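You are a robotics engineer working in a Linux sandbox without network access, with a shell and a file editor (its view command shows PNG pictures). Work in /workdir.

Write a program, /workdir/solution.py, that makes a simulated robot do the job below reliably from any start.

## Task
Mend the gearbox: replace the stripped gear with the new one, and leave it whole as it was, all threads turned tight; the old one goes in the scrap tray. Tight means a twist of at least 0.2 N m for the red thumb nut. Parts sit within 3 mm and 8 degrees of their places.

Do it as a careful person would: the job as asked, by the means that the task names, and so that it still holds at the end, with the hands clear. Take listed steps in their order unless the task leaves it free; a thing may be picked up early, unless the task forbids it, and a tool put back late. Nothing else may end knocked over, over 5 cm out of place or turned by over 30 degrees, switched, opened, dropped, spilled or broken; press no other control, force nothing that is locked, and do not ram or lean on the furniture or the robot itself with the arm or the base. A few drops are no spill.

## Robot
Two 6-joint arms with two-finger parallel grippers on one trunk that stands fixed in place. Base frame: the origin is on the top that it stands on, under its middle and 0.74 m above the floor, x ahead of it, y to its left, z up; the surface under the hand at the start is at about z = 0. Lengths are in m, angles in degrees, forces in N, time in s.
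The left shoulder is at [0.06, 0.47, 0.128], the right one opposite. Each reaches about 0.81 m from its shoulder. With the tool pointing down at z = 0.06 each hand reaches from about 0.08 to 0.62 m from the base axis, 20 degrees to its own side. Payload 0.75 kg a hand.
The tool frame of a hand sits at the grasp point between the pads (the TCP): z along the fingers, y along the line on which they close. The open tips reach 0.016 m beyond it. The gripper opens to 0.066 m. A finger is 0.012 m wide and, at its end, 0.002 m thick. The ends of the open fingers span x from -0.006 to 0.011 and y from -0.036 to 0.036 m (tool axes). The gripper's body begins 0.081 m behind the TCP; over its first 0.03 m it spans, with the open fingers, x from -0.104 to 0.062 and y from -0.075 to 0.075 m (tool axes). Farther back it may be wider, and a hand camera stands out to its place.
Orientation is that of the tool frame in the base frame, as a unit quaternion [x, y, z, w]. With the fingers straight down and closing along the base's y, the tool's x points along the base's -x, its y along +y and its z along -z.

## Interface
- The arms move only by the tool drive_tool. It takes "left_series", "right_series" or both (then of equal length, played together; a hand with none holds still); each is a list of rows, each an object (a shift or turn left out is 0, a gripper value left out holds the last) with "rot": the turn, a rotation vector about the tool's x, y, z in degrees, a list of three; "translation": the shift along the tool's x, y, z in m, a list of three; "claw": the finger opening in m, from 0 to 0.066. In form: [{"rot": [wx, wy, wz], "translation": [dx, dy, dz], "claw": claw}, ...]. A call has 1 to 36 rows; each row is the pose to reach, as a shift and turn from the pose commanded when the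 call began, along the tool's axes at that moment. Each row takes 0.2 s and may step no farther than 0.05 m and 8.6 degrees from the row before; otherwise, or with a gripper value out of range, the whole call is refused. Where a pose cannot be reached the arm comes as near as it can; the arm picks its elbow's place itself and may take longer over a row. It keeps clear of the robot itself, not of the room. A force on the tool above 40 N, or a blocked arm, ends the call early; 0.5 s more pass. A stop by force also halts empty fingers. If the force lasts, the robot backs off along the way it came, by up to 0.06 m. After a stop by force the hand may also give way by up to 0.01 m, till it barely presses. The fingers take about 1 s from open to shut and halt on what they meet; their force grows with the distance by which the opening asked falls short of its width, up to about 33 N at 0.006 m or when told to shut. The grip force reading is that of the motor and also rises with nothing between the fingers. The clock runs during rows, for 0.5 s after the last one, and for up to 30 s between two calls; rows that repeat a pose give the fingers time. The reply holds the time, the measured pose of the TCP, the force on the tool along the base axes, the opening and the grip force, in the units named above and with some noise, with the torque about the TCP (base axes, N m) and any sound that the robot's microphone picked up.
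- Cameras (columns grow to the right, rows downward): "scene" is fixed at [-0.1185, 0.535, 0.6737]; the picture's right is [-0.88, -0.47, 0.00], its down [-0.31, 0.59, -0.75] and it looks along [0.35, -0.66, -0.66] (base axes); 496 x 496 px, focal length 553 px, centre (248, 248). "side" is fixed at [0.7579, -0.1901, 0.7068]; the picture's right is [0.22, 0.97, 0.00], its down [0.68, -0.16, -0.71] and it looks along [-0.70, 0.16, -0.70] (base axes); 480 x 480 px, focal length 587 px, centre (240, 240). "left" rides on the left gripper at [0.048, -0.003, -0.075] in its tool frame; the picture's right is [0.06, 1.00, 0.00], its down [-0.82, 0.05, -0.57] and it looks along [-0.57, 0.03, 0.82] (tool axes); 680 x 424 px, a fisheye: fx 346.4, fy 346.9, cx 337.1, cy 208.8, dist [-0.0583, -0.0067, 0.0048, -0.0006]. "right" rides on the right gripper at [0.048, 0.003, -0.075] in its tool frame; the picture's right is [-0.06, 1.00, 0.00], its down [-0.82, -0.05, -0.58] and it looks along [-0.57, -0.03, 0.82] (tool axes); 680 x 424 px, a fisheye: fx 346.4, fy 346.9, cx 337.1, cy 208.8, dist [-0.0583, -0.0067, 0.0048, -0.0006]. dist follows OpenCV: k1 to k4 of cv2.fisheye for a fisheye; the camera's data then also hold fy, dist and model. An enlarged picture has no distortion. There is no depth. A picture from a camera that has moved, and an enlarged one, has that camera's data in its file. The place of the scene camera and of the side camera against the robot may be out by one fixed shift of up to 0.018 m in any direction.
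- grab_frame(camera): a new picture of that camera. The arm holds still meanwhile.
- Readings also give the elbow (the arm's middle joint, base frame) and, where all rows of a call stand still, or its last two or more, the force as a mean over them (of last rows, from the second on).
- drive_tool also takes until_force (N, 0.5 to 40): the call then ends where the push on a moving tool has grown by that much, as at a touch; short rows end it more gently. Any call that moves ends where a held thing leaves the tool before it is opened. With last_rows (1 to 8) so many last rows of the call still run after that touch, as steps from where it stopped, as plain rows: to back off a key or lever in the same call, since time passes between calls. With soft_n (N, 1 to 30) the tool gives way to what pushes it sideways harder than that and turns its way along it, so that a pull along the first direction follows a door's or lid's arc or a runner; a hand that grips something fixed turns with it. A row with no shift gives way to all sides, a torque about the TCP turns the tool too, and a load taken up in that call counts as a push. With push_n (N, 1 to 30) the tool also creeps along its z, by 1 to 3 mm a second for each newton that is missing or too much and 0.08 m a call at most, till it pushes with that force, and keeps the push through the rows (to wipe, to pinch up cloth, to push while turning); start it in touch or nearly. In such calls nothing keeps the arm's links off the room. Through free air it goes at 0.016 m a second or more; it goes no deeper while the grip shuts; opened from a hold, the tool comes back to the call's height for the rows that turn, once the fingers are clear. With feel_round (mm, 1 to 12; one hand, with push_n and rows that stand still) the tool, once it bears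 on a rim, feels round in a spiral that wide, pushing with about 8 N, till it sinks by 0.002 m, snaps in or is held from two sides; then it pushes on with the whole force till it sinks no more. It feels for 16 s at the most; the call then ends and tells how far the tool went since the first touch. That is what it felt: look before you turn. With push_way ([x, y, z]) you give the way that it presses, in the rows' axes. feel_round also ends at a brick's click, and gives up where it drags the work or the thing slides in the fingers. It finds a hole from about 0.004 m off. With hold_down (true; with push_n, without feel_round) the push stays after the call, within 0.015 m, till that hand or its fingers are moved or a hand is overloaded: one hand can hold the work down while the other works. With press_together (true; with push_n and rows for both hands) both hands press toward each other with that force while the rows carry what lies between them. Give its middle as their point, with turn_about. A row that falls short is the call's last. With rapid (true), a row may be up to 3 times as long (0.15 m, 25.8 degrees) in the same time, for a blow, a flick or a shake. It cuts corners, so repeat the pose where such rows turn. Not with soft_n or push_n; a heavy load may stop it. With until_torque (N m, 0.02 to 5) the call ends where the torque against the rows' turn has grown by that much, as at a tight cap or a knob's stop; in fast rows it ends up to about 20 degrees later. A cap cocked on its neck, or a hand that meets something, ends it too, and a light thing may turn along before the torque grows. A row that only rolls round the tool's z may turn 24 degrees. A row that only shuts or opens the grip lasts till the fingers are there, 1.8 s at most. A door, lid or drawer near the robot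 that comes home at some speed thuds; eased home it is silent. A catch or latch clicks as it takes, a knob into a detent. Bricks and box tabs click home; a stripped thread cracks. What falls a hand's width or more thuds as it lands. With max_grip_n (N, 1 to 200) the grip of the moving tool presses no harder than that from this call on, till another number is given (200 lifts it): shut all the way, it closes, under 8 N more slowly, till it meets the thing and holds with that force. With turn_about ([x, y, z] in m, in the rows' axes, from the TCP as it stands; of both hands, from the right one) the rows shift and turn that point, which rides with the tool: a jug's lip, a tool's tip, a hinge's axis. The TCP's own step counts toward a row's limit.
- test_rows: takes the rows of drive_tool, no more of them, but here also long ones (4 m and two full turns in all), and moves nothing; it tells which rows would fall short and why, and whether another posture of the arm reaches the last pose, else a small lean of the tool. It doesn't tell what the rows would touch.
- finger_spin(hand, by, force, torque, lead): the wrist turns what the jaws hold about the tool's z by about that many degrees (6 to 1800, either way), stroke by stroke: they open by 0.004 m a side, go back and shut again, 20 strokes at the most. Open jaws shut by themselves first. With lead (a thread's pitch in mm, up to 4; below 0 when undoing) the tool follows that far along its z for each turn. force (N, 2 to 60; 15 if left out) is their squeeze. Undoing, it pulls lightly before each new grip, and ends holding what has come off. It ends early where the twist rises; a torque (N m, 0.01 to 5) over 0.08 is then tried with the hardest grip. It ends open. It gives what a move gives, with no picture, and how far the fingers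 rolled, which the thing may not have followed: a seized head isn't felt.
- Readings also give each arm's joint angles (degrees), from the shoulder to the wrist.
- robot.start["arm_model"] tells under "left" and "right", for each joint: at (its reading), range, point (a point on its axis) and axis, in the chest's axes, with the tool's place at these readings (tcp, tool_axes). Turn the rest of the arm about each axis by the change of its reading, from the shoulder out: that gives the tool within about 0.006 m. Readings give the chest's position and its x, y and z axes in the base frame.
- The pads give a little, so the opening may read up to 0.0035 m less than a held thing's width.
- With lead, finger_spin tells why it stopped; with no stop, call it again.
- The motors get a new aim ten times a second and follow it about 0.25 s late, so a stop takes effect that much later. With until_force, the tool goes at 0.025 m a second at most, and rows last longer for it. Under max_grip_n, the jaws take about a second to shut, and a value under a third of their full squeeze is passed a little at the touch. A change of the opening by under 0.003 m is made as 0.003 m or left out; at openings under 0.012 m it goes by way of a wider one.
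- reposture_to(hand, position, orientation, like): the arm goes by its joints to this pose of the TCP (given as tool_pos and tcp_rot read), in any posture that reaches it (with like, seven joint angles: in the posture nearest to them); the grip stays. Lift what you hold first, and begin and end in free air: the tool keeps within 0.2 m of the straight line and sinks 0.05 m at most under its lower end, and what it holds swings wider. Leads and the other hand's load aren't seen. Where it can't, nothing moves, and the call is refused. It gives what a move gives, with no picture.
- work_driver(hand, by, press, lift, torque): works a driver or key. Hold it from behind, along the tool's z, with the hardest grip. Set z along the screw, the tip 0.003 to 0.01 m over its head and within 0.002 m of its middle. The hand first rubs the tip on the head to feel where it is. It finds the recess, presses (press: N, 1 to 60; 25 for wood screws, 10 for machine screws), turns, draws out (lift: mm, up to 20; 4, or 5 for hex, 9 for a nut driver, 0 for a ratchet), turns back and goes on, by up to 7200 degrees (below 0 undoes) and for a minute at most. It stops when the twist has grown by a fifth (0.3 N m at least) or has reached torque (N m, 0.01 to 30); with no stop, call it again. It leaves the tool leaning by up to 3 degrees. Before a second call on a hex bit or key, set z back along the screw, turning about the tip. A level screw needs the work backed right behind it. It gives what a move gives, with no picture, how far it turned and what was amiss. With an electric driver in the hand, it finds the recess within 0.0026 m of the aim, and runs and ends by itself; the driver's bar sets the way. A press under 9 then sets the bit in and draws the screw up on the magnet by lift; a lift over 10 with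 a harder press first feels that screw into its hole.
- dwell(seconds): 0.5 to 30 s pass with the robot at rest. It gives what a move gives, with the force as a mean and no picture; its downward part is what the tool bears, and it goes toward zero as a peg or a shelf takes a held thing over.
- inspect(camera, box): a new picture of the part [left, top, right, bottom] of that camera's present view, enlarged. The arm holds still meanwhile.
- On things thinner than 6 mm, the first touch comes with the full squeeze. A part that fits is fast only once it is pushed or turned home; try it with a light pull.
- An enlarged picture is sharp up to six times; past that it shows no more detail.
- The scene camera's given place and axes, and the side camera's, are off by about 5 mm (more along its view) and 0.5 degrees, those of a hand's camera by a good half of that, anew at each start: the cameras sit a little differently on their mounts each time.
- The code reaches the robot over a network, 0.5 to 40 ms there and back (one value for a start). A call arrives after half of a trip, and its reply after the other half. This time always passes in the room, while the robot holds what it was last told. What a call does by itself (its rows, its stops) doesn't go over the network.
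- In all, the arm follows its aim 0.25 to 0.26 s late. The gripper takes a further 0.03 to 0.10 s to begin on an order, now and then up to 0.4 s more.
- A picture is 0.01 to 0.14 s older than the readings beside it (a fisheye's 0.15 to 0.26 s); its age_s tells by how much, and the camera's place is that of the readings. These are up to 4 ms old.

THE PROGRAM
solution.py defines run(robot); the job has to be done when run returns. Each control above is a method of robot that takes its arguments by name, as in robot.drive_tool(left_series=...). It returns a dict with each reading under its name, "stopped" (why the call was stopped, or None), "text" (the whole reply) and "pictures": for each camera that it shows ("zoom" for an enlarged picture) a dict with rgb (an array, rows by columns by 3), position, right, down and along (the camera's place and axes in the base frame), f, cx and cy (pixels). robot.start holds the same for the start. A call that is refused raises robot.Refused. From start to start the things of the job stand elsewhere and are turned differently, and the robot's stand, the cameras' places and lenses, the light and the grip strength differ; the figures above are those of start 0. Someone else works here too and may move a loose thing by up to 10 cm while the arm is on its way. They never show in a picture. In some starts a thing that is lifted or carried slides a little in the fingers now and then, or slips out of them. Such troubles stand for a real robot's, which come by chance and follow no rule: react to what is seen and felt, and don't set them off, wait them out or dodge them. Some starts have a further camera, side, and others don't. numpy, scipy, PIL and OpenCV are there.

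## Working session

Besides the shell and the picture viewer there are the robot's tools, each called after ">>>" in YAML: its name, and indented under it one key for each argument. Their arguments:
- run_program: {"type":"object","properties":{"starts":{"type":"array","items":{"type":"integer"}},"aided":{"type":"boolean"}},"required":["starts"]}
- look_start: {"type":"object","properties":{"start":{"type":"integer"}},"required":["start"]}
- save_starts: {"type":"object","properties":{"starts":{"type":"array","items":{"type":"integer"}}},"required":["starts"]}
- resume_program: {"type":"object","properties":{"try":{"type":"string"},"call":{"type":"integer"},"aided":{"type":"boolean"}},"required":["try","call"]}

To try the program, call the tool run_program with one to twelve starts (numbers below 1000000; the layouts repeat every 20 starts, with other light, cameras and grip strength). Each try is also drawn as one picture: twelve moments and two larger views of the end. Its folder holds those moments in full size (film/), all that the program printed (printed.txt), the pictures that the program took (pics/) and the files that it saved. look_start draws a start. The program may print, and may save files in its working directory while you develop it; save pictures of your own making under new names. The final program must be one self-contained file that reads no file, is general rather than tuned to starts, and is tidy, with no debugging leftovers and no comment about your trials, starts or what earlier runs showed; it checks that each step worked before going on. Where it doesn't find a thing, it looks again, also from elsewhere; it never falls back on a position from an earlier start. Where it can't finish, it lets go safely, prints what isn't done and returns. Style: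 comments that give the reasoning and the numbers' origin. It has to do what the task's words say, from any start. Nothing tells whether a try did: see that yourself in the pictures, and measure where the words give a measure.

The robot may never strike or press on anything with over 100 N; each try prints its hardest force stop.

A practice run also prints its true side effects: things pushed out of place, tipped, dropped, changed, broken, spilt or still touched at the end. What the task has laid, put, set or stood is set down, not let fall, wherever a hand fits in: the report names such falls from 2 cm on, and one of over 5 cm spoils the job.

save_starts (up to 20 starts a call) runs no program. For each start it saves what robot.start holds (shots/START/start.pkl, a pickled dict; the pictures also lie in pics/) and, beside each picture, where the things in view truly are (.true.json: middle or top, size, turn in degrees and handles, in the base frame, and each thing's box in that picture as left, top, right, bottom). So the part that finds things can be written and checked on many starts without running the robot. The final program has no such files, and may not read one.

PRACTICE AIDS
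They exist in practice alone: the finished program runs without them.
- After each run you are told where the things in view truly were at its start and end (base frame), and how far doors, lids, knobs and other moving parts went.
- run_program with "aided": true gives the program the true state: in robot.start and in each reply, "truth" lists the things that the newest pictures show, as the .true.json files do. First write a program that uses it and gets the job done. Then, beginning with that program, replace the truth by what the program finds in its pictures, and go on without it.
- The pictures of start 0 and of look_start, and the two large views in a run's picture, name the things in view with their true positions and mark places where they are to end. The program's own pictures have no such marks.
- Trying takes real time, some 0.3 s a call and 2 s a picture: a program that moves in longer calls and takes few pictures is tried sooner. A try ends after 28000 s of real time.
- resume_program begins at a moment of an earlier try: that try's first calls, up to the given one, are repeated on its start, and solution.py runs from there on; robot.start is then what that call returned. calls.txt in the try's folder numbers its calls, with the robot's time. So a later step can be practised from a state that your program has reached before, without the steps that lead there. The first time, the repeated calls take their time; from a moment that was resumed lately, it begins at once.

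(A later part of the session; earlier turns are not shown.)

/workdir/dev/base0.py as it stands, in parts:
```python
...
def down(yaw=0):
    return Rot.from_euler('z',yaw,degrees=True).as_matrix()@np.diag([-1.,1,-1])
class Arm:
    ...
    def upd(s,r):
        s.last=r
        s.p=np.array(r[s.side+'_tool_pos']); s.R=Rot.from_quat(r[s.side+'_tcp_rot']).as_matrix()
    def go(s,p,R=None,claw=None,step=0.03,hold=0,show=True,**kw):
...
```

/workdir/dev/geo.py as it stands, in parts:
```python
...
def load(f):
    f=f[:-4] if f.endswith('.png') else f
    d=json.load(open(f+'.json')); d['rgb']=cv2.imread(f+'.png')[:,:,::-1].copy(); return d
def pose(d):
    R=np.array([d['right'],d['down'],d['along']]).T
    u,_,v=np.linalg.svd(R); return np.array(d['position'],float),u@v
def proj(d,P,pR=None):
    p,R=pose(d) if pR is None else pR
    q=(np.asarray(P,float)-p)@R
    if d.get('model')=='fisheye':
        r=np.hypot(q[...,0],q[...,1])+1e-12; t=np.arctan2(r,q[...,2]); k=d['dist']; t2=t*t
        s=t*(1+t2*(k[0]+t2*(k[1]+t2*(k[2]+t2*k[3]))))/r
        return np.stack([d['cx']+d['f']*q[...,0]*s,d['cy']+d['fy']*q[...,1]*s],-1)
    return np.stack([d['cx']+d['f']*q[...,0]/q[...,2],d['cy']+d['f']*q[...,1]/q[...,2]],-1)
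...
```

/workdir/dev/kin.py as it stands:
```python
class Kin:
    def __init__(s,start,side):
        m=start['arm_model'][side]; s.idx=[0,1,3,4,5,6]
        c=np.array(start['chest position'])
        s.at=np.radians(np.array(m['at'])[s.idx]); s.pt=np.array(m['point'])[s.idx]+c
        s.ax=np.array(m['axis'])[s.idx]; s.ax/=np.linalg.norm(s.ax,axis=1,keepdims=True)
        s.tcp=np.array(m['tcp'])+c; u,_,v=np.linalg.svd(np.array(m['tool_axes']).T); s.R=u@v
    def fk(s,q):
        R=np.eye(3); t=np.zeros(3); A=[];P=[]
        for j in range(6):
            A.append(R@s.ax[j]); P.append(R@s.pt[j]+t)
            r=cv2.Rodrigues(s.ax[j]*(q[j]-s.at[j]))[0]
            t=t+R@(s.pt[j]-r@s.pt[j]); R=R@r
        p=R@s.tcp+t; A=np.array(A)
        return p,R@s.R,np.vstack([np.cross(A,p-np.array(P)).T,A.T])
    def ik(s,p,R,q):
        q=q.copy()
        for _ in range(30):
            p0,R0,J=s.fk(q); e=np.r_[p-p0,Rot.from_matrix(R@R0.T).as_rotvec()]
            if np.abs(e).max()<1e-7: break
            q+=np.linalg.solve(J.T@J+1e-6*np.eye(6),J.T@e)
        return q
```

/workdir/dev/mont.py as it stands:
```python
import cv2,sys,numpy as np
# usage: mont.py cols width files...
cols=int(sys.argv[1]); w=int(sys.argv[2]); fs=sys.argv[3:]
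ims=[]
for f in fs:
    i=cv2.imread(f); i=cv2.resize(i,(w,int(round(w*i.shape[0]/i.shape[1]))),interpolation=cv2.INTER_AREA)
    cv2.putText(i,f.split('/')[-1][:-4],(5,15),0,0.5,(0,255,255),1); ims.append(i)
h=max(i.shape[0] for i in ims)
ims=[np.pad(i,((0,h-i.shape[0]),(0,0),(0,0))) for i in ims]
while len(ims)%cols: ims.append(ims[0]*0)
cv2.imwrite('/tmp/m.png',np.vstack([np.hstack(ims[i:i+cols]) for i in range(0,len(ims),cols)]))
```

>>> run_program:
  starts: [0,3]

```text
start 0: the program ran to its end; ended at 84 s after 84 calls; force stops 0; side effects: none; picture: runs/006_start0/film.png
truly, at the start (base frame, m): new gear middle [0.281, -0.282, 0.011], turned -120.0 degrees; middle gear middle [0.25, -0.052, 0.042], turned -90.0 degrees; output gear middle [0.25, -0.088, 0.053], turned -90.0 degrees; bearing bridge middle [0.25, -0.05, 0.07], turned -90.0 degrees; red thumb nut middle [0.25, 0.034, 0.081], turned -90.0 degrees; red thumb nut middle [0.25, -0.134, 0.081], turned -90.0 degrees; stripped gear middle [0.25, -0.016, 0.031], turned -90.0 degrees; scrap tray top [0.233, 0.209, 0.004], turned -72.0 degrees; leaflet middle [0.47, -0.124, 0.133], turned -86.0 degrees; scrap tray middle [0.233, 0.209, 0.015], turned -72.0 degrees; gearbox case middle [0.281, -0.05, 0.05], turned -90.0 degrees
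truly, at the end (base frame, m): new gear middle [0.281, -0.282, 0.011], turned -120.0 degrees; middle gear middle [0.25, -0.052, 0.042], turned -90.0 degrees; output gear middle [0.25, -0.088, 0.053], turned -90.0 degrees; bearing bridge middle [0.25, -0.05, 0.07], turned -90.0 degrees; red thumb nut middle [0.25, 0.034, 0.081], turned -90.0 degrees; red thumb nut middle [0.25, -0.134, 0.081], turned -90.0 degrees; stripped gear middle [0.25, -0.016, 0.031], turned -90.0 degrees; scrap tray top [0.233, 0.209, 0.004], turned -72.0 degrees; gearbox case middle [0.281, -0.05, 0.05], turned -90.0 degrees; scrap tray middle [0.233, 0.209, 0.015], turned -72.0 degrees; leaflet middle [0.47, -0.124, 0.133], turned -86.0 degrees

start 3: the program ran to its end; ended at 84 s after 84 calls; force stops 0; side effects: none; picture: runs/006_start3/film.png
truly, at the start (base frame, m): new gear middle [0.249, -0.145, 0.011], turned -93.0 degrees; middle gear middle [0.25, 0.048, 0.042], turned -90.0 degrees; output gear middle [0.25, 0.012, 0.053], turned -90.0 degrees; bearing bridge middle [0.25, 0.05, 0.07], turned -90.0 degrees; red thumb nut middle [0.25, 0.134, 0.081], turned -90.0 degrees; red thumb nut middle [0.25, -0.034, 0.081], turned -90.0 degrees; stripped gear middle [0.25, 0.084, 0.031], turned -90.0 degrees; scrap tray top [0.27, 0.26, 0.004], turned -105.0 degrees; gearbox case middle [0.281, 0.05, 0.05], turned -90.0 degrees; leaflet middle [0.487, 0.028, 0.133], turned -93.0 degrees; scrap tray middle [0.27, 0.26, 0.015], turned -105.0 degrees; parts bin middle [0.5, 0.6, 0.043], turned -92.0 degrees; limit switch middle [0.428, 0.645, 0.013], turned -90.0 degrees
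truly, at the end (base frame, m): new gear middle [0.249, -0.145, 0.011], turned -93.0 degrees; middle gear middle [0.25, 0.048, 0.042], turned -90.0 degrees; output gear middle [0.25, 0.012, 0.053], turned -90.0 degrees; bearing bridge middle [0.25, 0.05, 0.07], turned -90.0 degrees; red thumb nut middle [0.25, 0.134, 0.081], turned -90.0 degrees; red thumb nut middle [0.25, -0.034, 0.081], turned -90.0 degrees; stripped gear middle [0.25, 0.084, 0.031], turned -90.0 degrees; scrap tray top [0.27, 0.26, 0.004], turned -105.0 degrees; gearbox case middle [0.281, 0.05, 0.05], turned -90.0 degrees; leaflet middle [0.487, 0.028, 0.133], turned -93.0 degrees; scrap tray middle [0.27, 0.26, 0.015], turned -105.0 degrees; parts bin middle [0.5, -0.5, 0.043], turned -88.0 degrees
```

```bash
cd /workdir; ls runs/006* runs/007*; cat > dev/an1.py <<'E'
import sys,glob
exec(open('dev/base0.py').read()); exec(open('dev/kin.py').read())
log,st=pickle.load(open(sys.argv[1],'rb'))
qp=None
for side,tag,cp,cR,r in log[:int(sys.argv[2])]:
    K=Kin(st,side); q=np.radians(np.array(r[side+'_joint angles'])[K.idx])
    p,R,J=K.fk(q); u=K.ik(cp,cR,q)
    q2=K.ik(np.array(r[side+'_tool_pos']),Rot.from_quat(r[side+'_tcp_rot']).as_matrix(),q)
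    tau=J.T@np.r_[r[side+'_force'],r[side+'_torque']]
    print(side[0],tag[:2],'fk',((p-r[side+'_tool_pos'])*1e3).round(1),'u-q',np.degrees(u-q2).round(2),'dq',np.degrees(q2-qp).round(2) if qp is not None else '','tau',tau.round(2)); qp=q2
E
python3 dev/an1.py $(ls runs/006*/log.pkl) 30
```

```text
runs/006_start0:
calls.txt
film
film.png
log.pkl
pics
printed.txt
solution.py

runs/006_start3:
calls.txt
film
film.png
log.pkl
pics
printed.txt
solution.pyls: cannot access 'runs/007*': No such file or directory
Traceback (most recent call last):
  File "/workdir/dev/an1.py", line 5, in <module>
    for side,tag,cp,cR,r in log[:int(sys.argv[2])]:
                                 ~~~^^^^^^^^^^^^^
ValueError: invalid literal for int() with base 10: 'runs/006_start3/log.pkl'
```

```bash
cd /workdir; python3 dev/an1.py runs/006_start0/log.pkl 30
```

```text
r go fk [-0.2 -0.  -0.2] u-q [-0.21  0.65  0.33  0.28 -0.31 -0.16] dq  tau [-0.08 -1.26 -1.13  0.01  0.09 -0.01]
r st fk [-0.3  0.4 -0.1] u-q [-0.19  0.27 -1.16  0.16  0.63 -0.18] dq [ 0.25 -0.07  0.12 -1.81  0.31  1.67] tau [-0.24  1.15  2.31 -0.02  0.77 -0.03]
r dw fk [-0.4  0.  -0.3] u-q [-0.16  0.21 -0.94  0.15  0.46 -0.14] dq [-0.03  0.05 -0.22  0.    0.17 -0.04] tau [-0.12  1.16  2.26  0.07  0.74  0.03]
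r st fk [ 0.2 -0.4  0.2] u-q [-0.21  0.83  0.07  0.5   0.53 -0.53] dq [-0.01  0.31  0.5   3.32 -0.05 -3.25] tau [-0.   -0.99 -1.6  -0.06 -0.71 -0.01]
r st fk [ 0.2  0.1 -0.2] u-q [ 0.22 -0.73  0.16  0.19  0.36  0.02] dq [ 0.08  0.16  0.47 -2.72  0.36  1.6 ] tau [-0.48 -0.54 -2.63 -0.21 -1.68  0.  ]
r st fk [ 0.3 -0.3  0.2] u-q [-0.23  0.11 -0.85  0.17 -0.01 -0.06] dq [-0.67 -0.05 -1.09 -0.19 -0.4   0.51] tau [ 0.28  1.13  2.86  0.22  1.66 -0.04]
r dw fk [-0.3  0.2  0.3] u-q [-0.17  0.2  -0.81  0.26  0.16 -0.02] dq [-0.06 -0.1  -0.05 -0.09 -0.17 -0.04] tau [ 0.48  1.12  2.76  0.34  1.52 -0.01]
r st fk [ 0.1 -0.2 -0.3] u-q [ 0.06 -0.03  0.19  0.83  0.2  -0.23] dq [0.4  0.15 1.91 2.85 0.02 0.22] tau [-0.54 -0.94 -1.61 -0.4  -0.43 -0.06]
r st fk [-0.2  0.2 -0.2] u-q [ 0.21 -0.03 -0.9   0.13  0.09 -0.41] dq [-0.01  0.02 -1.5  -0.33 -0.53 -1.18] tau [-0.03  1.09  2.81  0.07  1.57  0.04]
r st fk [-0.   0.4  0.4] u-q [-0.21  0.43  0.44  0.07  0.4  -0.36] dq [ 0.02  0.54  1.06 -1.4  -0.13 -0.  ] tau [ 0.36 -1.31 -1.29  0.29 -0.28  0.07]
r dw fk [-0.4  0.1 -0.4] u-q [-0.16  0.42  0.27  0.13  0.48 -0.33] dq [-0.05  0.01  0.16 -0.06 -0.08 -0.03] tau [-0.15 -1.49 -1.51  0.05 -0.31  0.04]
r st fk [-0.5  0.  -0.2] u-q [-0.1  -0.7  -1.07  0.7   0.35 -0.15] dq [ 0.15  0.02 -0.29  1.56 -1.25  1.02] tau [ 0.22  1.52  1.67 -0.04  0.56 -0.09]
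r st fk [-0.4  0.1 -0.3] u-q [-0.31  0.25  0.18  0.15  0.63 -0.38] dq [-0.81  0.04 -0.06 -2.06  2.32 -2.03] tau [ 0.4  -0.89 -1.51  0.28 -0.78  0.03]
r st fk [-0.1  0.2 -0.2] u-q [ 0.15 -1.08 -0.49  0.62 -0.55 -0.15] dq [ 0.05 -0.03 -0.34  1.76 -1.41 -0.25] tau [-0.77  1.49  1.55 -0.46  0.52  0.  ]
r dw fk [-0.1  0.2  0.2] u-q [ 0.15 -1.03 -0.5   0.3   0.16 -0.06] dq [-0.01 -0.05  0.01  0.32 -0.71 -0.09] tau [-0.13  0.77 -0.87 -0.12 -0.81 -0.01]
r st fk [ 0.2 -0.   0.2] u-q [ 0.1  -1.   -0.4   0.2   0.14 -0.02] dq [ 0.19  0.07 -1.18 -0.77  0.29  2.44] tau [-0.15  1.65  1.88 -0.03  0.22 -0.05]
r st fk [-0.3  0.1 -0.1] u-q [-0.3   0.56  0.37  0.25  0.39 -0.01] dq [-0.01 -0.08  0.05 -1.95  1.08  1.01] tau [ 0.17 -0.94 -0.97  0.16 -0.4  -0.  ]
r st fk [0.2 0.2 0.3] u-q [ 0.01  0.64  0.45  0.55  0.23 -0.03] dq [ 0.17 -0.05  0.33  0.98  0.12  0.29] tau [-0.05 -1.37 -1.4  -0.15 -0.51 -0.03]
r dw fk [ 0.4  0.1 -0.3] u-q [-0.05  0.6   0.39  0.5   0.17 -0.08] dq [0.06 0.05 0.06 0.05 0.05 0.05] tau [-0.28 -1.32 -1.19 -0.23 -0.37 -0.02]
r st fk [-0.1  0.  -0.4] u-q [-0.03 -0.46  0.76  0.59 -0.34 -0.5 ] dq [ 1.    0.07  0.41  0.19  0.15 -0.42] tau [-0.1  -0.8  -2.03 -0.08 -0.78  0.03]
r st fk [-0.1  0.4  0. ] u-q [-0.55  0.09  0.24  0.8  -0.08 -0.49] dq [-0.55  0.    0.37  1.53 -1.91 -0.24] tau [-0.22 -0.94 -1.19 -0.19 -0.08 -0.03]
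r st fk [-0.2  0.3 -0.3] u-q [-0.03  0.59 -0.83  0.43  0.6  -0.21] dq [ 0.51 -0.03 -1.02  0.1   2.78  0.63] tau [-0.15  1.03  3.73 -0.17  1.84 -0.02]
r dw fk [-0.   0.2 -0.1] u-q [-0.06  0.58 -0.76  0.43  0.54 -0.24] dq [ 0.03  0.01 -0.07  0.    0.06  0.03] tau [ 0.04  1.07  2.96 -0.06  1.33 -0.07]
r st fk [ 0.   0.1 -0.3] u-q [-0.42  0.59  0.6   0.26 -0.4  -0.43] dq [-1.2  -0.01  1.27  0.01 -1.07 -2.71] tau [ 0.37 -1.5  -1.41  0.27  0.05  0.03]
r st fk [-0.2  0.1 -0.2] u-q [ 0.17  0.35 -0.63  0.01 -0.27  0.29] dq [ 0.72  0.14 -0.64 -0.89 -0.28  2.08] tau [-0.23  0.7   2.61 -0.06  1.67 -0.01]
r st fk [-0.3  0.1  0.2] u-q [-0.41  0.02  0.39  0.02  0.37 -0.5 ] dq [-0.94 -0.05  0.02 -2.05  0.47 -2.87] tau [-0.09 -0.37 -1.67  0.04 -1.19  0.05]
r dw fk [-0.2  0.2 -0.4] u-q [-0.21  0.    0.32 -0.01  0.31 -0.17] dq [-0.2   0.02  0.07  0.04  0.06 -0.33] tau [ 0.31 -0.55 -1.41  0.22 -0.94  0.04]
r st fk [-0.3  0.1 -0. ] u-q [ 0.15 -0.45  0.7   0.31  0.14 -0.05] dq [ 1.07  0.01  0.57 -0.17  0.66  0.08] tau [-0.69 -0.77 -2.16 -0.44 -1.29 -0.01]
r st fk [-0.3 -0.1 -0.6] u-q [-0.14 -0.6   0.8   0.5  -0.56  0.33] dq [-0.53 -0.02  0.01  1.79 -1.63  0.32] tau [ 0.23 -0.98 -2.78  0.06 -1.18 -0.02]
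r st fk [-0.  -0.4  0.1] u-q [ 0.27 -1.01 -0.61 -0.06  0.33  0.1 ] dq [ 0.67  0.01 -1.11 -0.53  0.42  1.48] tau [-0.29  1.61  1.36 -0.04 -0.09  0.  ]
```

```bash
cd /workdir; cat dev/base0.py dev/kin.py > solution.py; cat >> solution.py <<'E'
def run(robot):
    rng=np.random.default_rng(0)
    for side,p0 in (('right',[0.25,-0.134,0.13]),('left',[0.28,0.0,0.13])):
        a=Arm(robot,side); K=Kin(robot.start,side)
        a.cR=down()
        r=robot.reposture_to(hand=side,position=list(np.add(p0,[0,0,0.03])),orientation=[0,1,0,0]); a.upd(r); a.cp=np.add(p0,[0,0,0.03])
        print(r['clock'],a.p,r[side+'_tcp_rot'],r['stopped'], r['text'][:100])
        def play(us):
            rows=[]
            for u in us:
                p,R,_=K.fk(u); rows.append(dict(translation=(a.cR.T@(p-a.cp)).tolist(),rot=Rot.from_matrix(a.cR.T@R).as_rotvec(degrees=True).tolist()))
            a.upd(robot.drive_tool(**{side+'_series':rows})); a.cp,a.cR=p,R
        def qq(): return K.ik(a.p,a.R,K.at)
        def show(tag,pt,u):
            print(tag,a.last['clock'],'err',((a.p-pt)*1e3).round(1),Rot.from_matrix(a.R@down().T).as_rotvec(degrees=True).round(2),'u-q',np.degrees(u-qq()).round(2))
        off=np.zeros(6)
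        for t in range(3):
            pt=np.array(p0)+rng.uniform(-.003,.003,3); q0=K.ik(pt,down(),K.at)
            s=np.sign(K.ik(pt-[0,0,.005],down(),q0)-q0); s[[0,3,5]]=1
            back=-s*np.radians([0.7,2.4,2.4,1.2,1.2,1.2])
            for it in range(3):
                u=q0+off
                play([u+back,u+back,u+back*0.3,u+back*.1,u,u])
                show('ilc',pt,u); off=u-qq()
            for it in range(2):
                a.upd(robot.dwell(seconds=0.5)); show('  dw',pt,u)
        for k in range(1,5):
            p=pt-[0,0,0.004*k]; u=K.ik(p,down(),q0)+off; play([u]); show('desc',p,u)
        a.go(np.array(p0)+[0,-0.1 if side=='right' else 0.1,0.08],down(),show=False)
E
cat > dev/last.sh <<'E'
#!/bin/bash
n=$(ls /workdir/runs | sort | tail -1 | cut -d_ -f1); for d in /workdir/runs/${n}_*; do echo == $d; cat $d/printed.txt; done
E
chmod +x dev/last.sh
```

```text
(no output)
```

>>> run_program:
  starts: [0]

```text
start 0: the program ran to its end; ended at 56 s after 42 calls; force stops 0; side effects: none; picture: runs/007_start0/film.png
truly, at the start (base frame, m): new gear middle [0.281, -0.282, 0.011], turned -120.0 degrees; middle gear middle [0.25, -0.052, 0.042], turned -90.0 degrees; output gear middle [0.25, -0.088, 0.053], turned -90.0 degrees; bearing bridge middle [0.25, -0.05, 0.07], turned -90.0 degrees; red thumb nut middle [0.25, 0.034, 0.081], turned -90.0 degrees; red thumb nut middle [0.25, -0.134, 0.081], turned -90.0 degrees; stripped gear middle [0.25, -0.016, 0.031], turned -90.0 degrees; scrap tray top [0.233, 0.209, 0.004], turned -72.0 degrees; leaflet middle [0.47, -0.124, 0.133], turned -86.0 degrees; scrap tray middle [0.233, 0.209, 0.015], turned -72.0 degrees; gearbox case middle [0.281, -0.05, 0.05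], turned -90.0 degrees
truly, at the end (base frame, m): new gear middle [0.281, -0.282, 0.011], turned -120.0 degrees; middle gear middle [0.25, -0.052, 0.042], turned -90.0 degrees; output gear middle [0.25, -0.088, 0.053], turned -90.0 degrees; bearing bridge middle [0.25, -0.05, 0.07], turned -90.0 degrees; red thumb nut middle [0.25, 0.034, 0.081], turned -90.0 degrees; red thumb nut middle [0.25, -0.134, 0.081], turned -90.0 degrees; stripped gear middle [0.25, -0.016, 0.031], turned -90.0 degrees; scrap tray top [0.233, 0.209, 0.004], turned -72.0 degrees; gearbox case middle [0.281, -0.05, 0.05], turned -90.0 degrees; scrap tray middle [0.233, 0.209, 0.015], turned -72.0 degrees; leaflet middle [0.47, -0.124, 0.133], turned -86.0 degrees
[0.3 0.6 0.2] [0.23 0.11 0.  ] u-q [ 0.24 -0.08  0.13  0.   -0.05  0.12]
  dw 22.1 err [ 0.1  0.5 -0.2] [0.11 0.11 0.  ] u-q [ 0.19 -0.13  0.12  0.06 -0.09  0.05]
  dw 23.1 err [-0.   0.3 -0.3] [0.11 0.11 0.  ] u-q [ 0.19 -0.09  0.05  0.06 -0.06  0.05]
desc 23.9 err [-0.5 -0.2  0.6] [0.   0.23 0.  ] u-q [ 0.29 -0.04  0.2  -0.2  -0.28  0.23]
desc 24.7 err [-0.9 -0.7  0.6] [0.   0.23 0.  ] u-q [ 0.27  0.08  0.05 -0.21 -0.24  0.21]
desc 25.4 err [-0.4 -0.2  0.5] [0.   0.23 0.  ] u-q [ 0.3  -0.05  0.2  -0.21 -0.27  0.24]
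desc 26.2 err [-0.4  0.1  0. ] [0.   0.23 0.  ] u-q [ 0.28 -0.13  0.2  -0.21 -0.19  0.23]
28.9 [0.2797 0.0042 0.1533] [0.002, 1.0, 0.011, -0.004] None clock: 28.9
left_tool_pos: [0.2797, 0.0042, 0.1533]
left_tcp_rot: [0.002, 1.0, 0.011, -0.004]
left_f
ilc 30.6 err [-0.1  0.4 -5.6] [ 0.57  0.11 -0.11] u-q [-0.05 -0.48 -0.25  0.14  0.16  0.06]
ilc 32.4 err [1.3 2.1 0.8] [0.   0.11 0.11] u-q [ 0.22 -0.17 -0.63  0.04  0.18  0.22]
ilc 34.1 err [-0.3  0.1 -0.1] [0. 0. 0.] u-q [ 0.2  -0.11 -0.75  0.04  0.25  0.19]
  dw 35.2 err [-0.4  0.1 -0.3] [0.11 0.   0.  ] u-q [ 0.17 -0.2  -0.64  0.09  0.12  0.16]
  dw 36.2 err [-0.5  0.1 -0.5] [0.11 0.   0.  ] u-q [ 0.16 -0.19 -0.7   0.09  0.17  0.15]
ilc 38.0 err [-0.3 -1.   3.3] [-0.23 -0.11  0.  ] u-q [ 0.11 -0.06 -0.2   0.05 -0.09  0.11]
ilc 39.7 err [-0.   0.3 -2.5] [0.46 0.11 0.  ] u-q [ 0.09 -0.43 -0.03  0.14 -0.36  0.08]
ilc 41.5 err [-0.5 -0.5 -1.3] [-0.34  0.   -0.11] u-q [ 0.07 -0.21 -0.66 -0.01  0.36  0.18]
  dw 42.5 err [-0.6 -0.5 -1.5] [-0.23  0.   -0.11] u-q [ 0.04 -0.3  -0.55  0.04  0.23  0.15]
  dw 43.6 err [-0.7 -0.5 -1.7] [-0.23  0.11 -0.11] u-q [ 0.07 -0.33 -0.53 -0.06  0.2   0.18]
ilc 45.3 err [-0.8  0.8 -1.6] [0.11 0.11 0.11] u-q [ 0.05 -0.1  -1.17 -0.06  0.61  0.05]
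ilc 47.1 err [ 2.9 -0.6  3.4] [-0.11 -0.23  0.11] u-q [ 0.26 -0.34 -0.12  0.09 -0.01  0.14]
ilc 48.8 err [-0.5 -0.6 -0.2] [ 0.    0.11 -0.23] u-q [ 0.22 -0.47  0.06 -0.01 -0.1   0.34]
  dw 49.9 err [-1.1 -0.7 -1.3] [ 0.11  0.11 -0.23] u-q [ 0.14 -0.54 -0.04  0.04 -0.04  0.26]
  dw 50.9 err [-1.2 -0.7 -1.6] [ 0.11  0.11 -0.23] u-q [ 0.13 -0.53 -0.11  0.04  0.02  0.25]
desc 51.9 err [-1.1 -1.1 -0.7] [ 0.    0.11 -0.11] u-q [ 0.11 -0.66  0.24 -0.11 -0.14  0.35]
desc 52.6 err [-1.1 -1.2  0.9] [-0.11  0.    0.11] u-q [ 0.08 -0.52  0.31 -0.06 -0.2   0.09]
desc 53.4 err [-1.4 -0.4 -0.5] [0.11 0.11 0.11] u-q [ 0.09 -0.56  0.1  -0.07 -0.21  0.1 ]
desc 54.1 err [-1.7  0.1 -1.1] [0.11 0.11 0.11] u-q [ 0.09 -0.43 -0.23 -0.07 -0.01  0.09]
```

```bash
cd /workdir; dev/last.sh | head -24
```

```text
== /workdir/runs/007_start0
1.1 [ 0.2516 -0.135   0.1611] [-0.001, 1.0, -0.002, -0.001] None clock: 1.1
left_tool_pos: [0.3299, 0.1294, 0.2421]
left_tcp_rot: [0.001, 1.0, 0.006, -0.005]
left_fo
ilc 2.9 err [ 0.6 -0.9 -0.2] [-0.11  0.    0.23] u-q [ 0.11  0.02 -0.07  0.06 -0.04  0.32]
ilc 4.6 err [-1.4 -1.5 -1.8] [-0.34  0.11 -0.11] u-q [ 0.    0.05 -0.49  0.13 -0.02  0.08]
ilc 6.4 err [ 1.6  1.5 -0.3] [ 0.11 -0.23 -0.23] u-q [ 0.03 -0.21 -0.21  0.28  0.18 -0.17]
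  dw 7.4 err [ 1.4  1.4 -0.5] [ 0.11 -0.11 -0.23] u-q [ 0.06 -0.22 -0.23  0.18  0.15 -0.11]
  dw 8.4 err [ 1.3  1.4 -0.7] [ 0.   -0.11 -0.11] u-q [ 0.02 -0.28 -0.19  0.24  0.07 -0.06]
ilc 10.2 err [ 1.1 -0.4  1.7] [0.11 0.11 0.34] u-q [ 0.28 -0.13  0.02  0.12 -0.1   0.46]
ilc 12.0 err [-0.2  1.5 -0.4] [ 0.11 -0.23  0.  ] u-q [ 0.07 -0.24  0.09  0.27  0.15  0.21]
ilc 13.7 err [-1.  -1.4 -0.4] [ 0.    0.23 -0.11] u-q [ 0.14 -0.02 -0.27  0.06  0.19  0.23]
  dw 14.8 err [-1.1 -1.5 -0.7] [-0.11  0.23 -0.11] u-q [ 0.1  -0.08 -0.25  0.12  0.13  0.18]
  dw 15.8 err [-1.2 -1.5 -0.9] [-0.11  0.34 -0.11] u-q [ 0.14 -0.11 -0.25  0.02  0.1   0.25]
ilc 17.6 err [ 0.3 -0.7  1.3] [ 0.    0.11 -0.11] u-q [ 0.27  0.1  -0.16 -0.04 -0.09  0.28]
ilc 19.3 err [0.5 0.8 0. ] [-0.11 -0.23 -0.11] u-q [ 0.14 -0.06  0.06  0.23 -0.14 -0.04]
ilc 21.1 err [0.3 0.6 0.2] [0.23 0.11 0.  ] u-q [ 0.24 -0.08  0.13  0.   -0.05  0.12]
  dw 22.1 err [ 0.1  0.5 -0.2] [0.11 0.11 0.  ] u-q [ 0.19 -0.13  0.12  0.06 -0.09  0.05]
  dw 23.1 err [-0.   0.3 -0.3] [0.11 0.11 0.  ] u-q [ 0.19 -0.09  0.05  0.06 -0.06  0.05]
desc 23.9 err [-0.5 -0.2  0.6] [0.   0.23 0.  ] u-q [ 0.29 -0.04  0.2  -0.2  -0.28  0.23]
desc 24.7 err [-0.9 -0.7  0.6] [0.   0.23 0.  ] u-q [ 0.27  0.08  0.05 -0.21 -0.24  0.21]
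desc 25.4 err [-0.4 -0.2  0.5] [0.   0.23 0.  ] u-q [ 0.3  -0.05  0.2  -0.21 -0.27  0.24]
desc 26.2 err [-0.4  0.1  0. ] [0.   0.23 0.  ] u-q [ 0.28 -0.13  0.2  -0.21 -0.19  0.23]
```

```bash
cd /workdir; cat >> dev/kin.py <<'E'
    def joints(s,r,side):
        q0=np.radians(np.array(r[side+'_joint angles'])[s.idx]); p,R,J=s.fk(q0)
        e=np.r_[np.array(r[side+'_tool_pos'])-p,Rot.from_matrix(Rot.from_quat(r[side+'_tcp_rot']).as_matrix()@R.T).as_rotvec()]
        W=np.array([1e4]*3+[500]*3)[:,None]
        A=np.vstack([J*W,np.eye(6)*573])
        return q0+np.linalg.lstsq(A,np.r_[e*W[:,0],np.zeros(6)],rcond=None)[0]
E
cat dev/base0.py dev/kin.py > solution.py; cat >> solution.py <<'E'
def run(robot):
    rng=np.random.default_rng(0)
    L=[]
    for side,p0 in (('right',[0.25,-0.134,0.16]),('left',[0.28,0.0,0.16])):
        a=Arm(robot,side); K=Kin(robot.start,side)
        a.cR=down()
        r=robot.reposture_to(hand=side,position=list(p0),orientation=[0,1,0,0]); a.upd(r); a.cp=np.array(p0)
        def play(us):
            rows=[]
            for u in us:
                p,R,_=K.fk(u); rows.append(dict(translation=(a.cR.T@(p-a.cp)).tolist(),rot=Rot.from_matrix(a.cR.T@R).as_rotvec(degrees=True).tolist()))
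            a.upd(robot.drive_tool(**{side+'_series':rows})); a.cp,a.cR=p,R
        q0=K.ik(a.cp,down(),K.at)
        for k in list(range(0,13))+list(range(12,-13,-1))+list(range(-12,8)):
            u=q0+np.radians(k*np.array([.05,.12,-.12,.08,.08,.08])); play([u]); q=K.joints(a.last,side)
            L.append((side,u-q0,q-q0,a.last[side+'_force'],a.last[side+'_torque']))
        a.go(np.array(p0)+[0,-0.1 if side=='right' else 0.1,0.08],down(),show=False)
    pickle.dump(L,open('log.pkl','wb'))
E
cat > dev/plot.py <<'E'
import cv2,numpy as np
def plot(series,w=400,h=300,title='',lines=True):
    im=np.full((h,w,3),255,'uint8'); A=np.vstack([np.c_[x,y] for x,y in series]); lo=A.min(0); hi=A.max(0); sp=np.maximum(hi-lo,1e-9)
    f=lambda x,y:(int(35+(x-lo[0])/sp[0]*(w-45)),int(h-20-(y-lo[1])/sp[1]*(h-40)))
    cv2.line(im,f(lo[0],0),f(hi[0],0),(200,200,200))
    for (x,y),c in zip(series,[(255,0,0),(0,0,255),(0,160,0),(160,0,160),(0,160,160),(0,0,0)]*5):
        P=[f(a,b) for a,b in zip(x,y)]
        for p in P: cv2.circle(im,p,2,c,-1)
        if lines:
            for p,q in zip(P,P[1:]): cv2.line(im,p,q,c,1)
    for t,p in ((f'{hi[1]:.2f}',(0,20)),(f'{lo[1]:.2f}',(0,h-20)),(f'{lo[0]:.2f}',(30,h-5)),(f'{hi[0]:.2f}',(w-45,h-5)),(title,(100,12))): cv2.putText(im,t,p,0,.4,(0,0,0))
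    return im
E
```

```text
(no output)
```

>>> run_program:
  starts: [0]

```text
start 0: the program ran to its end; ended at 93 s after 120 calls; force stops 0; side effects: none; picture: runs/008_start0/film.png
truly, at the start (base frame, m): new gear middle [0.281, -0.282, 0.011], turned -120.0 degrees; middle gear middle [0.25, -0.052, 0.042], turned -90.0 degrees; output gear middle [0.25, -0.088, 0.053], turned -90.0 degrees; bearing bridge middle [0.25, -0.05, 0.07], turned -90.0 degrees; red thumb nut middle [0.25, 0.034, 0.081], turned -90.0 degrees; red thumb nut middle [0.25, -0.134, 0.081], turned -90.0 degrees; stripped gear middle [0.25, -0.016, 0.031], turned -90.0 degrees; scrap tray top [0.233, 0.209, 0.004], turned -72.0 degrees; leaflet middle [0.47, -0.124, 0.133], turned -86.0 degrees; scrap tray middle [0.233, 0.209, 0.015], turned -72.0 degrees; gearbox case middle [0.281, -0.05, 0.05], turned -90.0 degrees
truly, at the end (base frame, m): new gear middle [0.281, -0.282, 0.011], turned -120.0 degrees; middle gear middle [0.25, -0.052, 0.042], turned -90.0 degrees; output gear middle [0.25, -0.088, 0.053], turned -90.0 degrees; bearing bridge middle [0.25, -0.05, 0.07], turned -90.0 degrees; red thumb nut middle [0.25, 0.034, 0.081], turned -90.0 degrees; red thumb nut middle [0.25, -0.134, 0.081], turned -90.0 degrees; stripped gear middle [0.25, -0.016, 0.031], turned -90.0 degrees; scrap tray top [0.233, 0.209, 0.004], turned -72.0 degrees; gearbox case middle [0.281, -0.05, 0.05], turned -90.0 degrees; scrap tray middle [0.233, 0.209, 0.015], turned -72.0 degrees; leaflet middle [0.47, -0.124, 0.133], turned -86.0 degrees
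```

```bash
cd /workdir; python3 -c "
import sys,pickle; sys.path.insert(0,'dev')
from plot import *
L=pickle.load(open('runs/008_start0/log.pkl','rb'))
ims=[]
for j in range(6):
    S=[]
    for s in ('right','left'):
        u=np.degrees([l[1][j] for l in L if l[0]==s]); q=np.degrees([l[2][j] for l in L if l[0]==s]); S.append((u,q))
    ims.append(plot(S,450,350,title=f'joint {j}: q vs u'))
cv2.imwrite('/tmp/m.png',np.vstack([np.hstack(ims[:3]),np.hstack(ims[3:])]))
"
```

```text
(no output)
```

View /tmp/m.png

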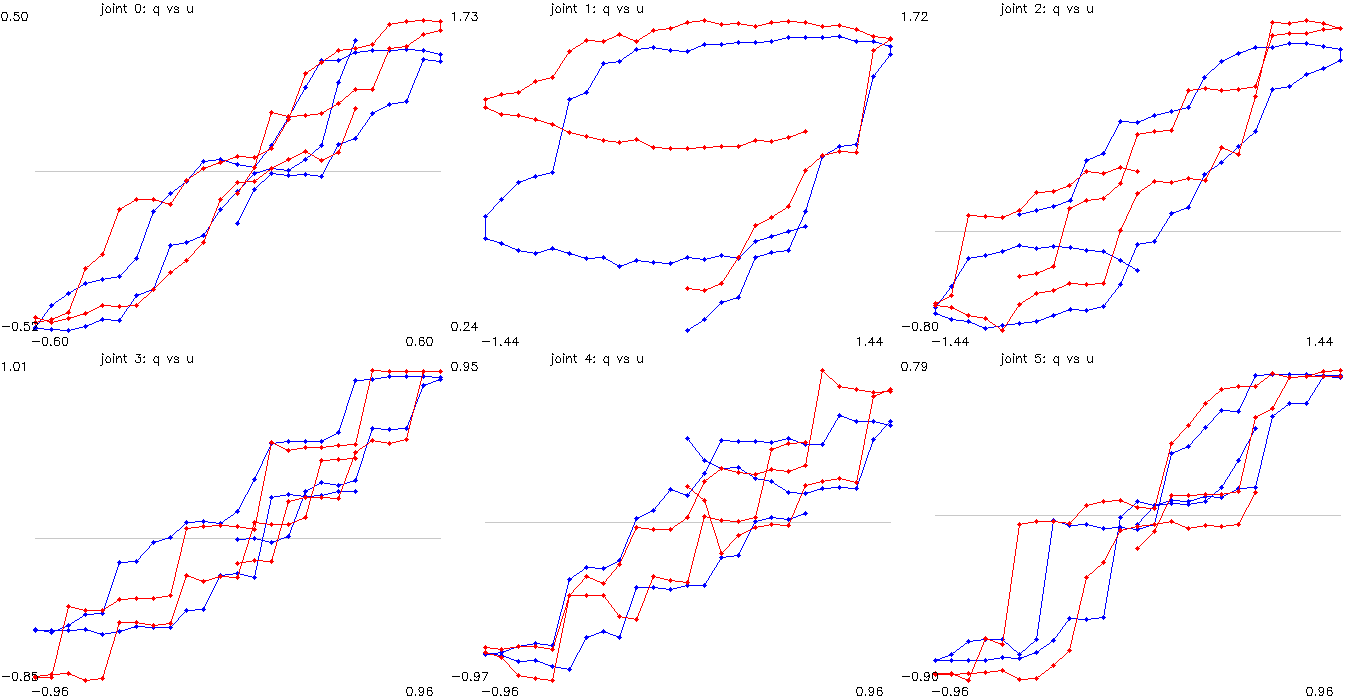

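```bash
cd /workdir; cat dev/base0.py dev/kin.py > solution.py; cat >> solution.py <<'E'
def run(robot):
    a=Arm(robot,'right'); a.cR=down()
    a.go([0.15,-0.25,0.2],down(),show=False)
    a.go([0.10,-0.25,0.04],down(-20),show=False)
    for w in (0.066,0.045,0.024,0.0):
        a.go(a.cp,claw=w,hold=4)
        robot.grab_frame(camera='right')
        robot.inspect(camera='right',box=[200,100,480,380])
E
```

```text
(no output)
```

>>> run_program:
  starts: [0]

```text
start 0: the program ran to its end; ended at 11 s after 14 calls; force stops 0; side effects: none; picture: runs/009_start0/film.png
truly, at the start (base frame, m): new gear middle [0.281, -0.282, 0.011], turned -120.0 degrees; middle gear middle [0.25, -0.052, 0.042], turned -90.0 degrees; output gear middle [0.25, -0.088, 0.053], turned -90.0 degrees; bearing bridge middle [0.25, -0.05, 0.07], turned -90.0 degrees; red thumb nut middle [0.25, 0.034, 0.081], turned -90.0 degrees; red thumb nut middle [0.25, -0.134, 0.081], turned -90.0 degrees; stripped gear middle [0.25, -0.016, 0.031], turned -90.0 degrees; scrap tray top [0.233, 0.209, 0.004], turned -72.0 degrees; leaflet middle [0.47, -0.124, 0.133], turned -86.0 degrees; scrap tray middle [0.233, 0.209, 0.015], turned -72.0 degrees; gearbox case middle [0.281, -0.05, 0.05], turned -90.0 degrees
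truly, at the end (base frame, m): new gear middle [0.281, -0.282, 0.011], turned -120.0 degrees; middle gear middle [0.25, -0.052, 0.042], turned -90.0 degrees; output gear middle [0.25, -0.088, 0.053], turned -90.0 degrees; bearing bridge middle [0.25, -0.05, 0.07], turned -90.0 degrees; red thumb nut middle [0.25, 0.034, 0.081], turned -90.0 degrees; red thumb nut middle [0.25, -0.134, 0.081], turned -90.0 degrees; stripped gear middle [0.25, -0.016, 0.031], turned -90.0 degrees; scrap tray top [0.233, 0.209, 0.004], turned -72.0 degrees; scrap tray middle [0.233, 0.209, 0.015], turned -72.0 degrees; gearbox case middle [0.281, -0.05, 0.05], turned -90.0 degrees; leaflet middle [0.47, -0.124, 0.133], turned -86.0 degrees
t=4.9 real 1.4 cmd [ 0.1  -0.25  0.04] err mm [12.9 -2.3 52.6] rot [ 0.32 -0.17  5.64] F [1.3, 0.0, 5.3] w 0.066 None []
t=7.0 real 2.2 cmd [ 0.1  -0.25  0.04] err mm [13.  -2.2 51.4] rot [ 0.09 -0.13  5.75] F [0.7, -1.4, 4.2] w 0.0449 None []
t=9.0 real 1.5 cmd [ 0.1  -0.25  0.04] err mm [12.5 -2.3 51. ] rot [-0.06 -0.34  5.75] F [1.1, 0.9, 3.0] w 0.0241 None []
t=11.1 real 1.5 cmd [ 0.1  -0.25  0.04] err mm [12.  -2.4 50.8] rot [ 0.07 -0.25  5.75] F [-1.1, 0.2, 2.8] w 0.0 None []
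```

```bash
cd /workdir; ls runs/009*/pics/*.png | tr '\n' ' ';python3 - <<'E'
import cv2,glob,numpy as np
fs=sorted(glob.glob('runs/009*/pics/*zoom.png'))
ims=[(255*(cv2.imread(f)/255.)**0.55).astype('uint8') for f in fs]
cv2.imwrite('/tmp/m.png',np.vstack([np.hstack(ims[:2]),np.hstack(ims[2:])]))
E
```

```text
runs/009_start0/pics/000_left.png runs/009_start0/pics/000_right.png runs/009_start0/pics/000_scene.png runs/009_start0/pics/000_side.png runs/009_start0/pics/004_right.png runs/009_start0/pics/005_zoom.png runs/009_start0/pics/008_right.png runs/009_start0/pics/009_zoom.png runs/009_start0/pics/011_right.png runs/009_start0/pics/012_zoom.png runs/009_start0/pics/015_right.png runs/009_start0/pics/016_zoom.png 
```

View /tmp/m.png

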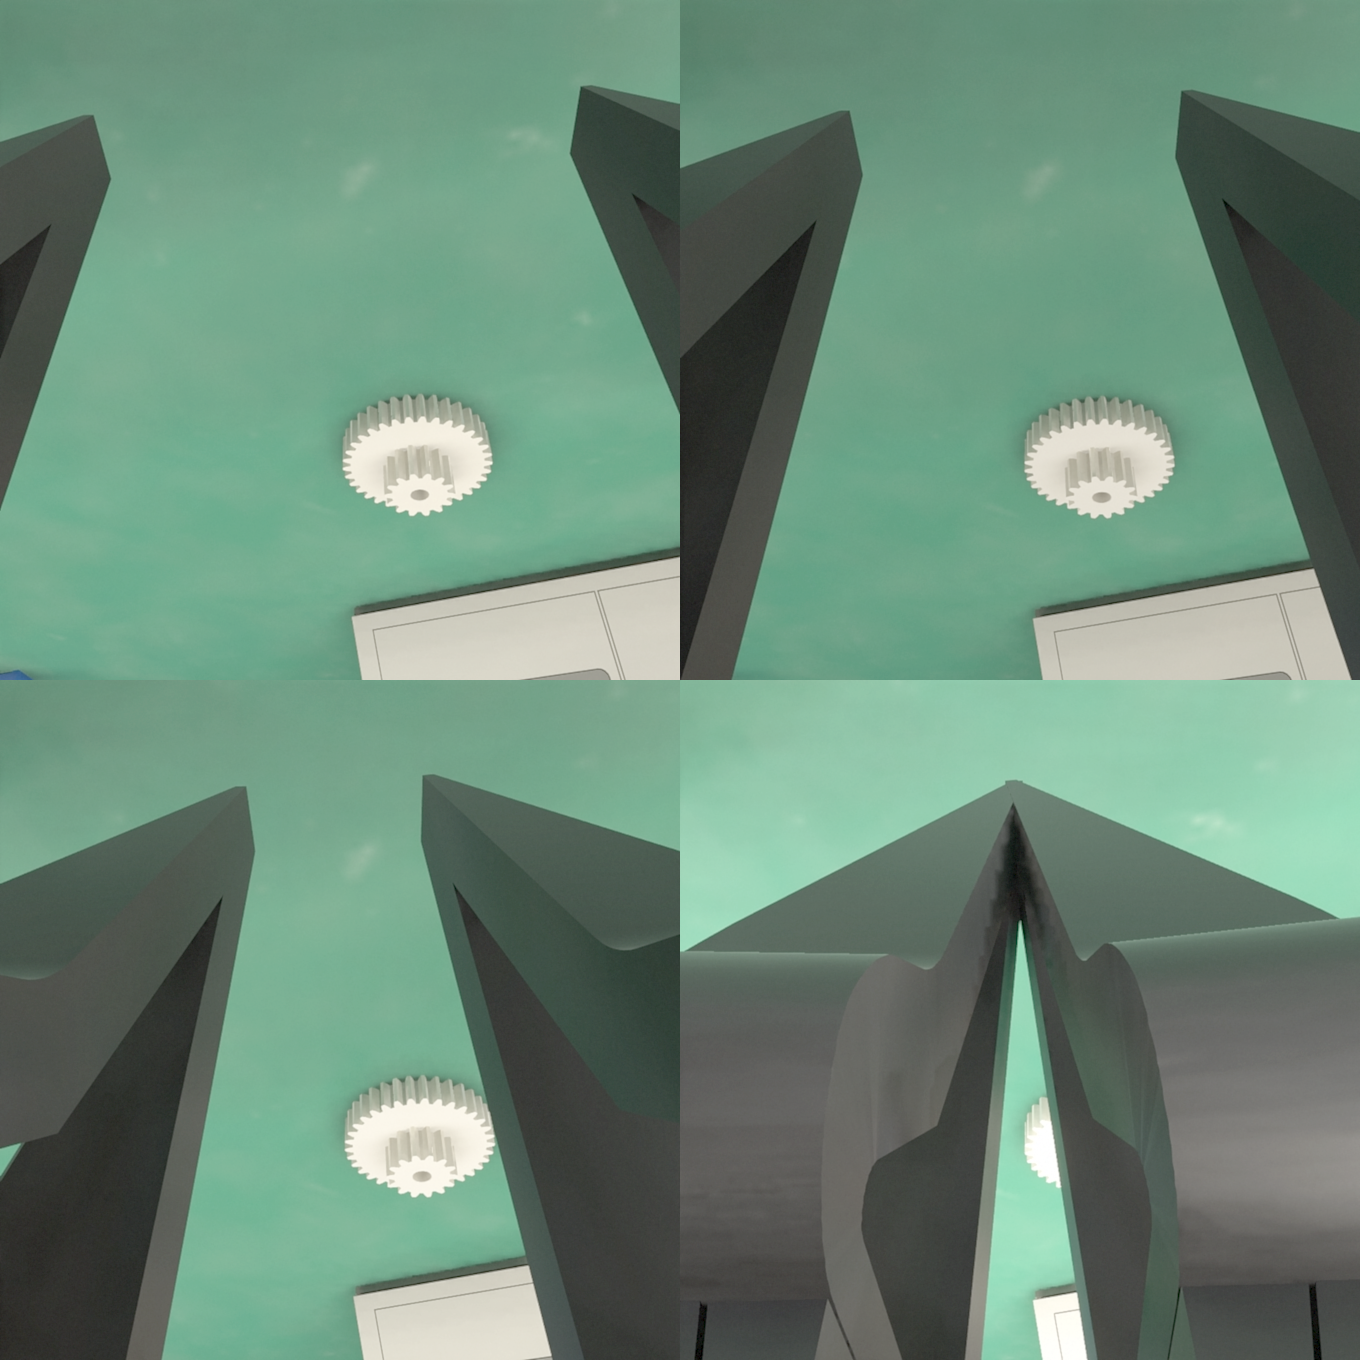

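```bash
cd /workdir; cat > dev/fing.py <<'E'
import sys; sys.path.insert(0,'dev')
from geo import *
import pickle
from scipy.optimize import least_squares
# nominal mounts
for side in ('left','right'):
    M=[];P=[]
    for s in range(20):
        d=pickle.load(open(f'shots/{s}/start.pkl','rb')); p,R=pose(d['pictures'][side])
        Rt=Rot.from_quat(d[side+'_tcp_rot']).as_matrix(); M.append(Rt.T@R); P.append(Rt.T@(p-d[side+'_tool_pos']))
        pic=d['pictures'][side]
        if side=='left' and s<4: print(pic['f'],pic['cx'],pic['cy'],pic['dist'])
    print(side,np.mean(P,0),np.std(P,0)); print(Rot.from_matrix(M).mean().as_matrix(), np.std(M,0).max())
mp,mR=np.mean(P,0),Rot.from_matrix(M).mean().as_matrix()
obs={('A',-1):[(94,115),(169,110),(246,106)],('B',-1):[(111,179),(182,175),(255,171)],('A',1):[(581,87),(501,91),(423,95)],('B',1):[(570,154),(495,158),(421,162)]}
D=[load(f'runs/009_start0/pics/{k}_zoom') for k in ('005','009','012')]
W=[.066,.0449,.0241]
for (n,s),o in obs.items():
    f=lambda x:np.concatenate([proj(d,x+[0,s*w/2,0],(mp,mR))-uv for d,w,uv in zip(D,W,o)])
    r=least_squares(f,[0,0,.016]); print(n,s,r.x*1e3,r.fun.round(1))
E
python3 dev/fing.py; cat runs/009*/calls.txt
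```

```text
346.4 337.1 208.8 [-0.0583 -0.0067  0.0048 -0.0006]
346.4 337.1 208.8 [-0.0583 -0.0067  0.0048 -0.0006]
346.4 337.1 208.8 [-0.0583 -0.0067  0.0048 -0.0006]
346.4 337.1 208.8 [-0.0583 -0.0067  0.0048 -0.0006]
left [ 0.0478 -0.0028 -0.0761] [0.0004 0.0003 0.0002]
[[ 0.0596 -0.8164 -0.5744]
 [ 0.9982  0.0485  0.0347]
 [-0.0005 -0.5755  0.8178]] 0.0012998083348973993
right [ 0.0476  0.0032 -0.0748] [0.0006 0.0007 0.0001]
[[-0.0604 -0.8165 -0.5742]
 [ 0.9982 -0.0494 -0.0347]
 [ 0.     -0.5752  0.818 ]] 0.001194628948089556
A -1 [10.2129  1.2621 14.5903] [-0.4 -0.3  0.8  0.3 -0.4 -0. ]
B -1 [ 0.387   1.3008 14.2574] [-0.4 -0.1  0.8 -0.  -0.4  0.1]
A 1 [10.4462  1.161  14.1603] [-0.1 -0.5  0.1  0.  -0.   0.5]
B 1 [ 0.5424  1.0245 14.0172] [ 0.1 -0.  -0.2  0.   0.1 -0. ]
1 1.8 s drive_tool
2 3.4 s drive_tool
3 4.9 s drive_tool
4 5.0 s grab_frame
5 5.0 s inspect
6 7.0 s drive_tool
7 7.0 s grab_frame
8 7.1 s inspect
9 9.0 s drive_tool
10 9.1 s grab_frame
11 9.1 s inspect
12 11.1 s drive_tool
13 11.1 s grab_frame
14 11.2 s inspect
```

```bash
cd /workdir; cat >> dev/fing.py <<'E'
D.append(load('runs/009_start0/pics/016_zoom')); W.append(0.0)
def profile_edge(d,a,b):
    a=np.array(a,float);b=np.array(b,float); t=(b-a)/np.linalg.norm(b-a); n=np.array([-t[1],t[0]])
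    P=a+np.linspace(.1,.9,15)[:,None]*(b-a); s=np.arange(-6,6.01,.25); uv=(P[:,None]+s[:,None]*n).astype('float32')
    pr=cv2.remap(cv2.GaussianBlur(d['rgb'].astype('float32'),(0,0),.7),uv[...,0],uv[...,1],cv2.INTER_LINEAR)
    g=np.linalg.norm(pr[:,4:]-pr[:,:-4],axis=2); k=g.argmax(1); return P+s[k+2][:,None]*n
lines={('top',-1):[((88,115),(0,149)),((163,111),(0,167)),((237,107),(0,204)),((325,103),(5,270))],
('in',-1):[((111,179),(0,510)),((182,175),(53,680)),((255,171),(162,680)),((335,280),(302,680))],
('top',1):[((590,86),(680,112)),((510,91),(680,133)),((432,95),(680,172)),((343,102),(660,238))],
('in',1):[((570,154),(680,413)),((495,158),(635,560)),((421,162),(555,680)),((346,280),(402,680))],
('ridge',-1):[((90,118),(0,180)),((165,115),(0,225)),((240,112),(80,280))],
('ridge',1):[((585,92),(680,150)),((505,95),(680,215)),((427,100),(600,250))]}
for (n,s),o in lines.items():
    E=[profile_edge(d,*ab) for d,ab in zip(D,o)]
    def f(x):
        r=[]
        for d,w,e in zip(D,W,E):
            a,b=proj(d,np.array([[x[0],x[1]+s*w/2,.0142],[x[2],x[3]+s*w/2,-.01]]),(mp,mR)); t=(b-a)/np.linalg.norm(b-a)
            r+=list((e-a)@[-t[1],t[0]])
        return r
    r=least_squares(f,[.005,0,0,0.001],loss='soft_l1',f_scale=.3); print(n,s,r.x*1e3,np.median(abs(r.fun)))
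E
python3 dev/fing.py | tail -6; python3 dev/mont.py 2 680 runs/009*/pics/0{04,08,11,15}_right.png
```

```text
top -1 [10.6769  1.0233 16.2303 -7.9308] 0.4379445743931707
in -1 [-0.2306  1.0841 -7.1344 -0.6614] 1.3157584815221472
top 1 [-20236.1982  54009.7773  19906.6754 -53047.3975] 2.520251428357077
in 1 [-0.0832  1.1407 -6.984   2.9181] 1.0306050010932337
ridge -1 [10.222   1.0963 14.9538 -1.2521] 0.35414875117878475
ridge 1 [10.8026  0.7431 12.5168  6.1971] 1.2444835645565573
```

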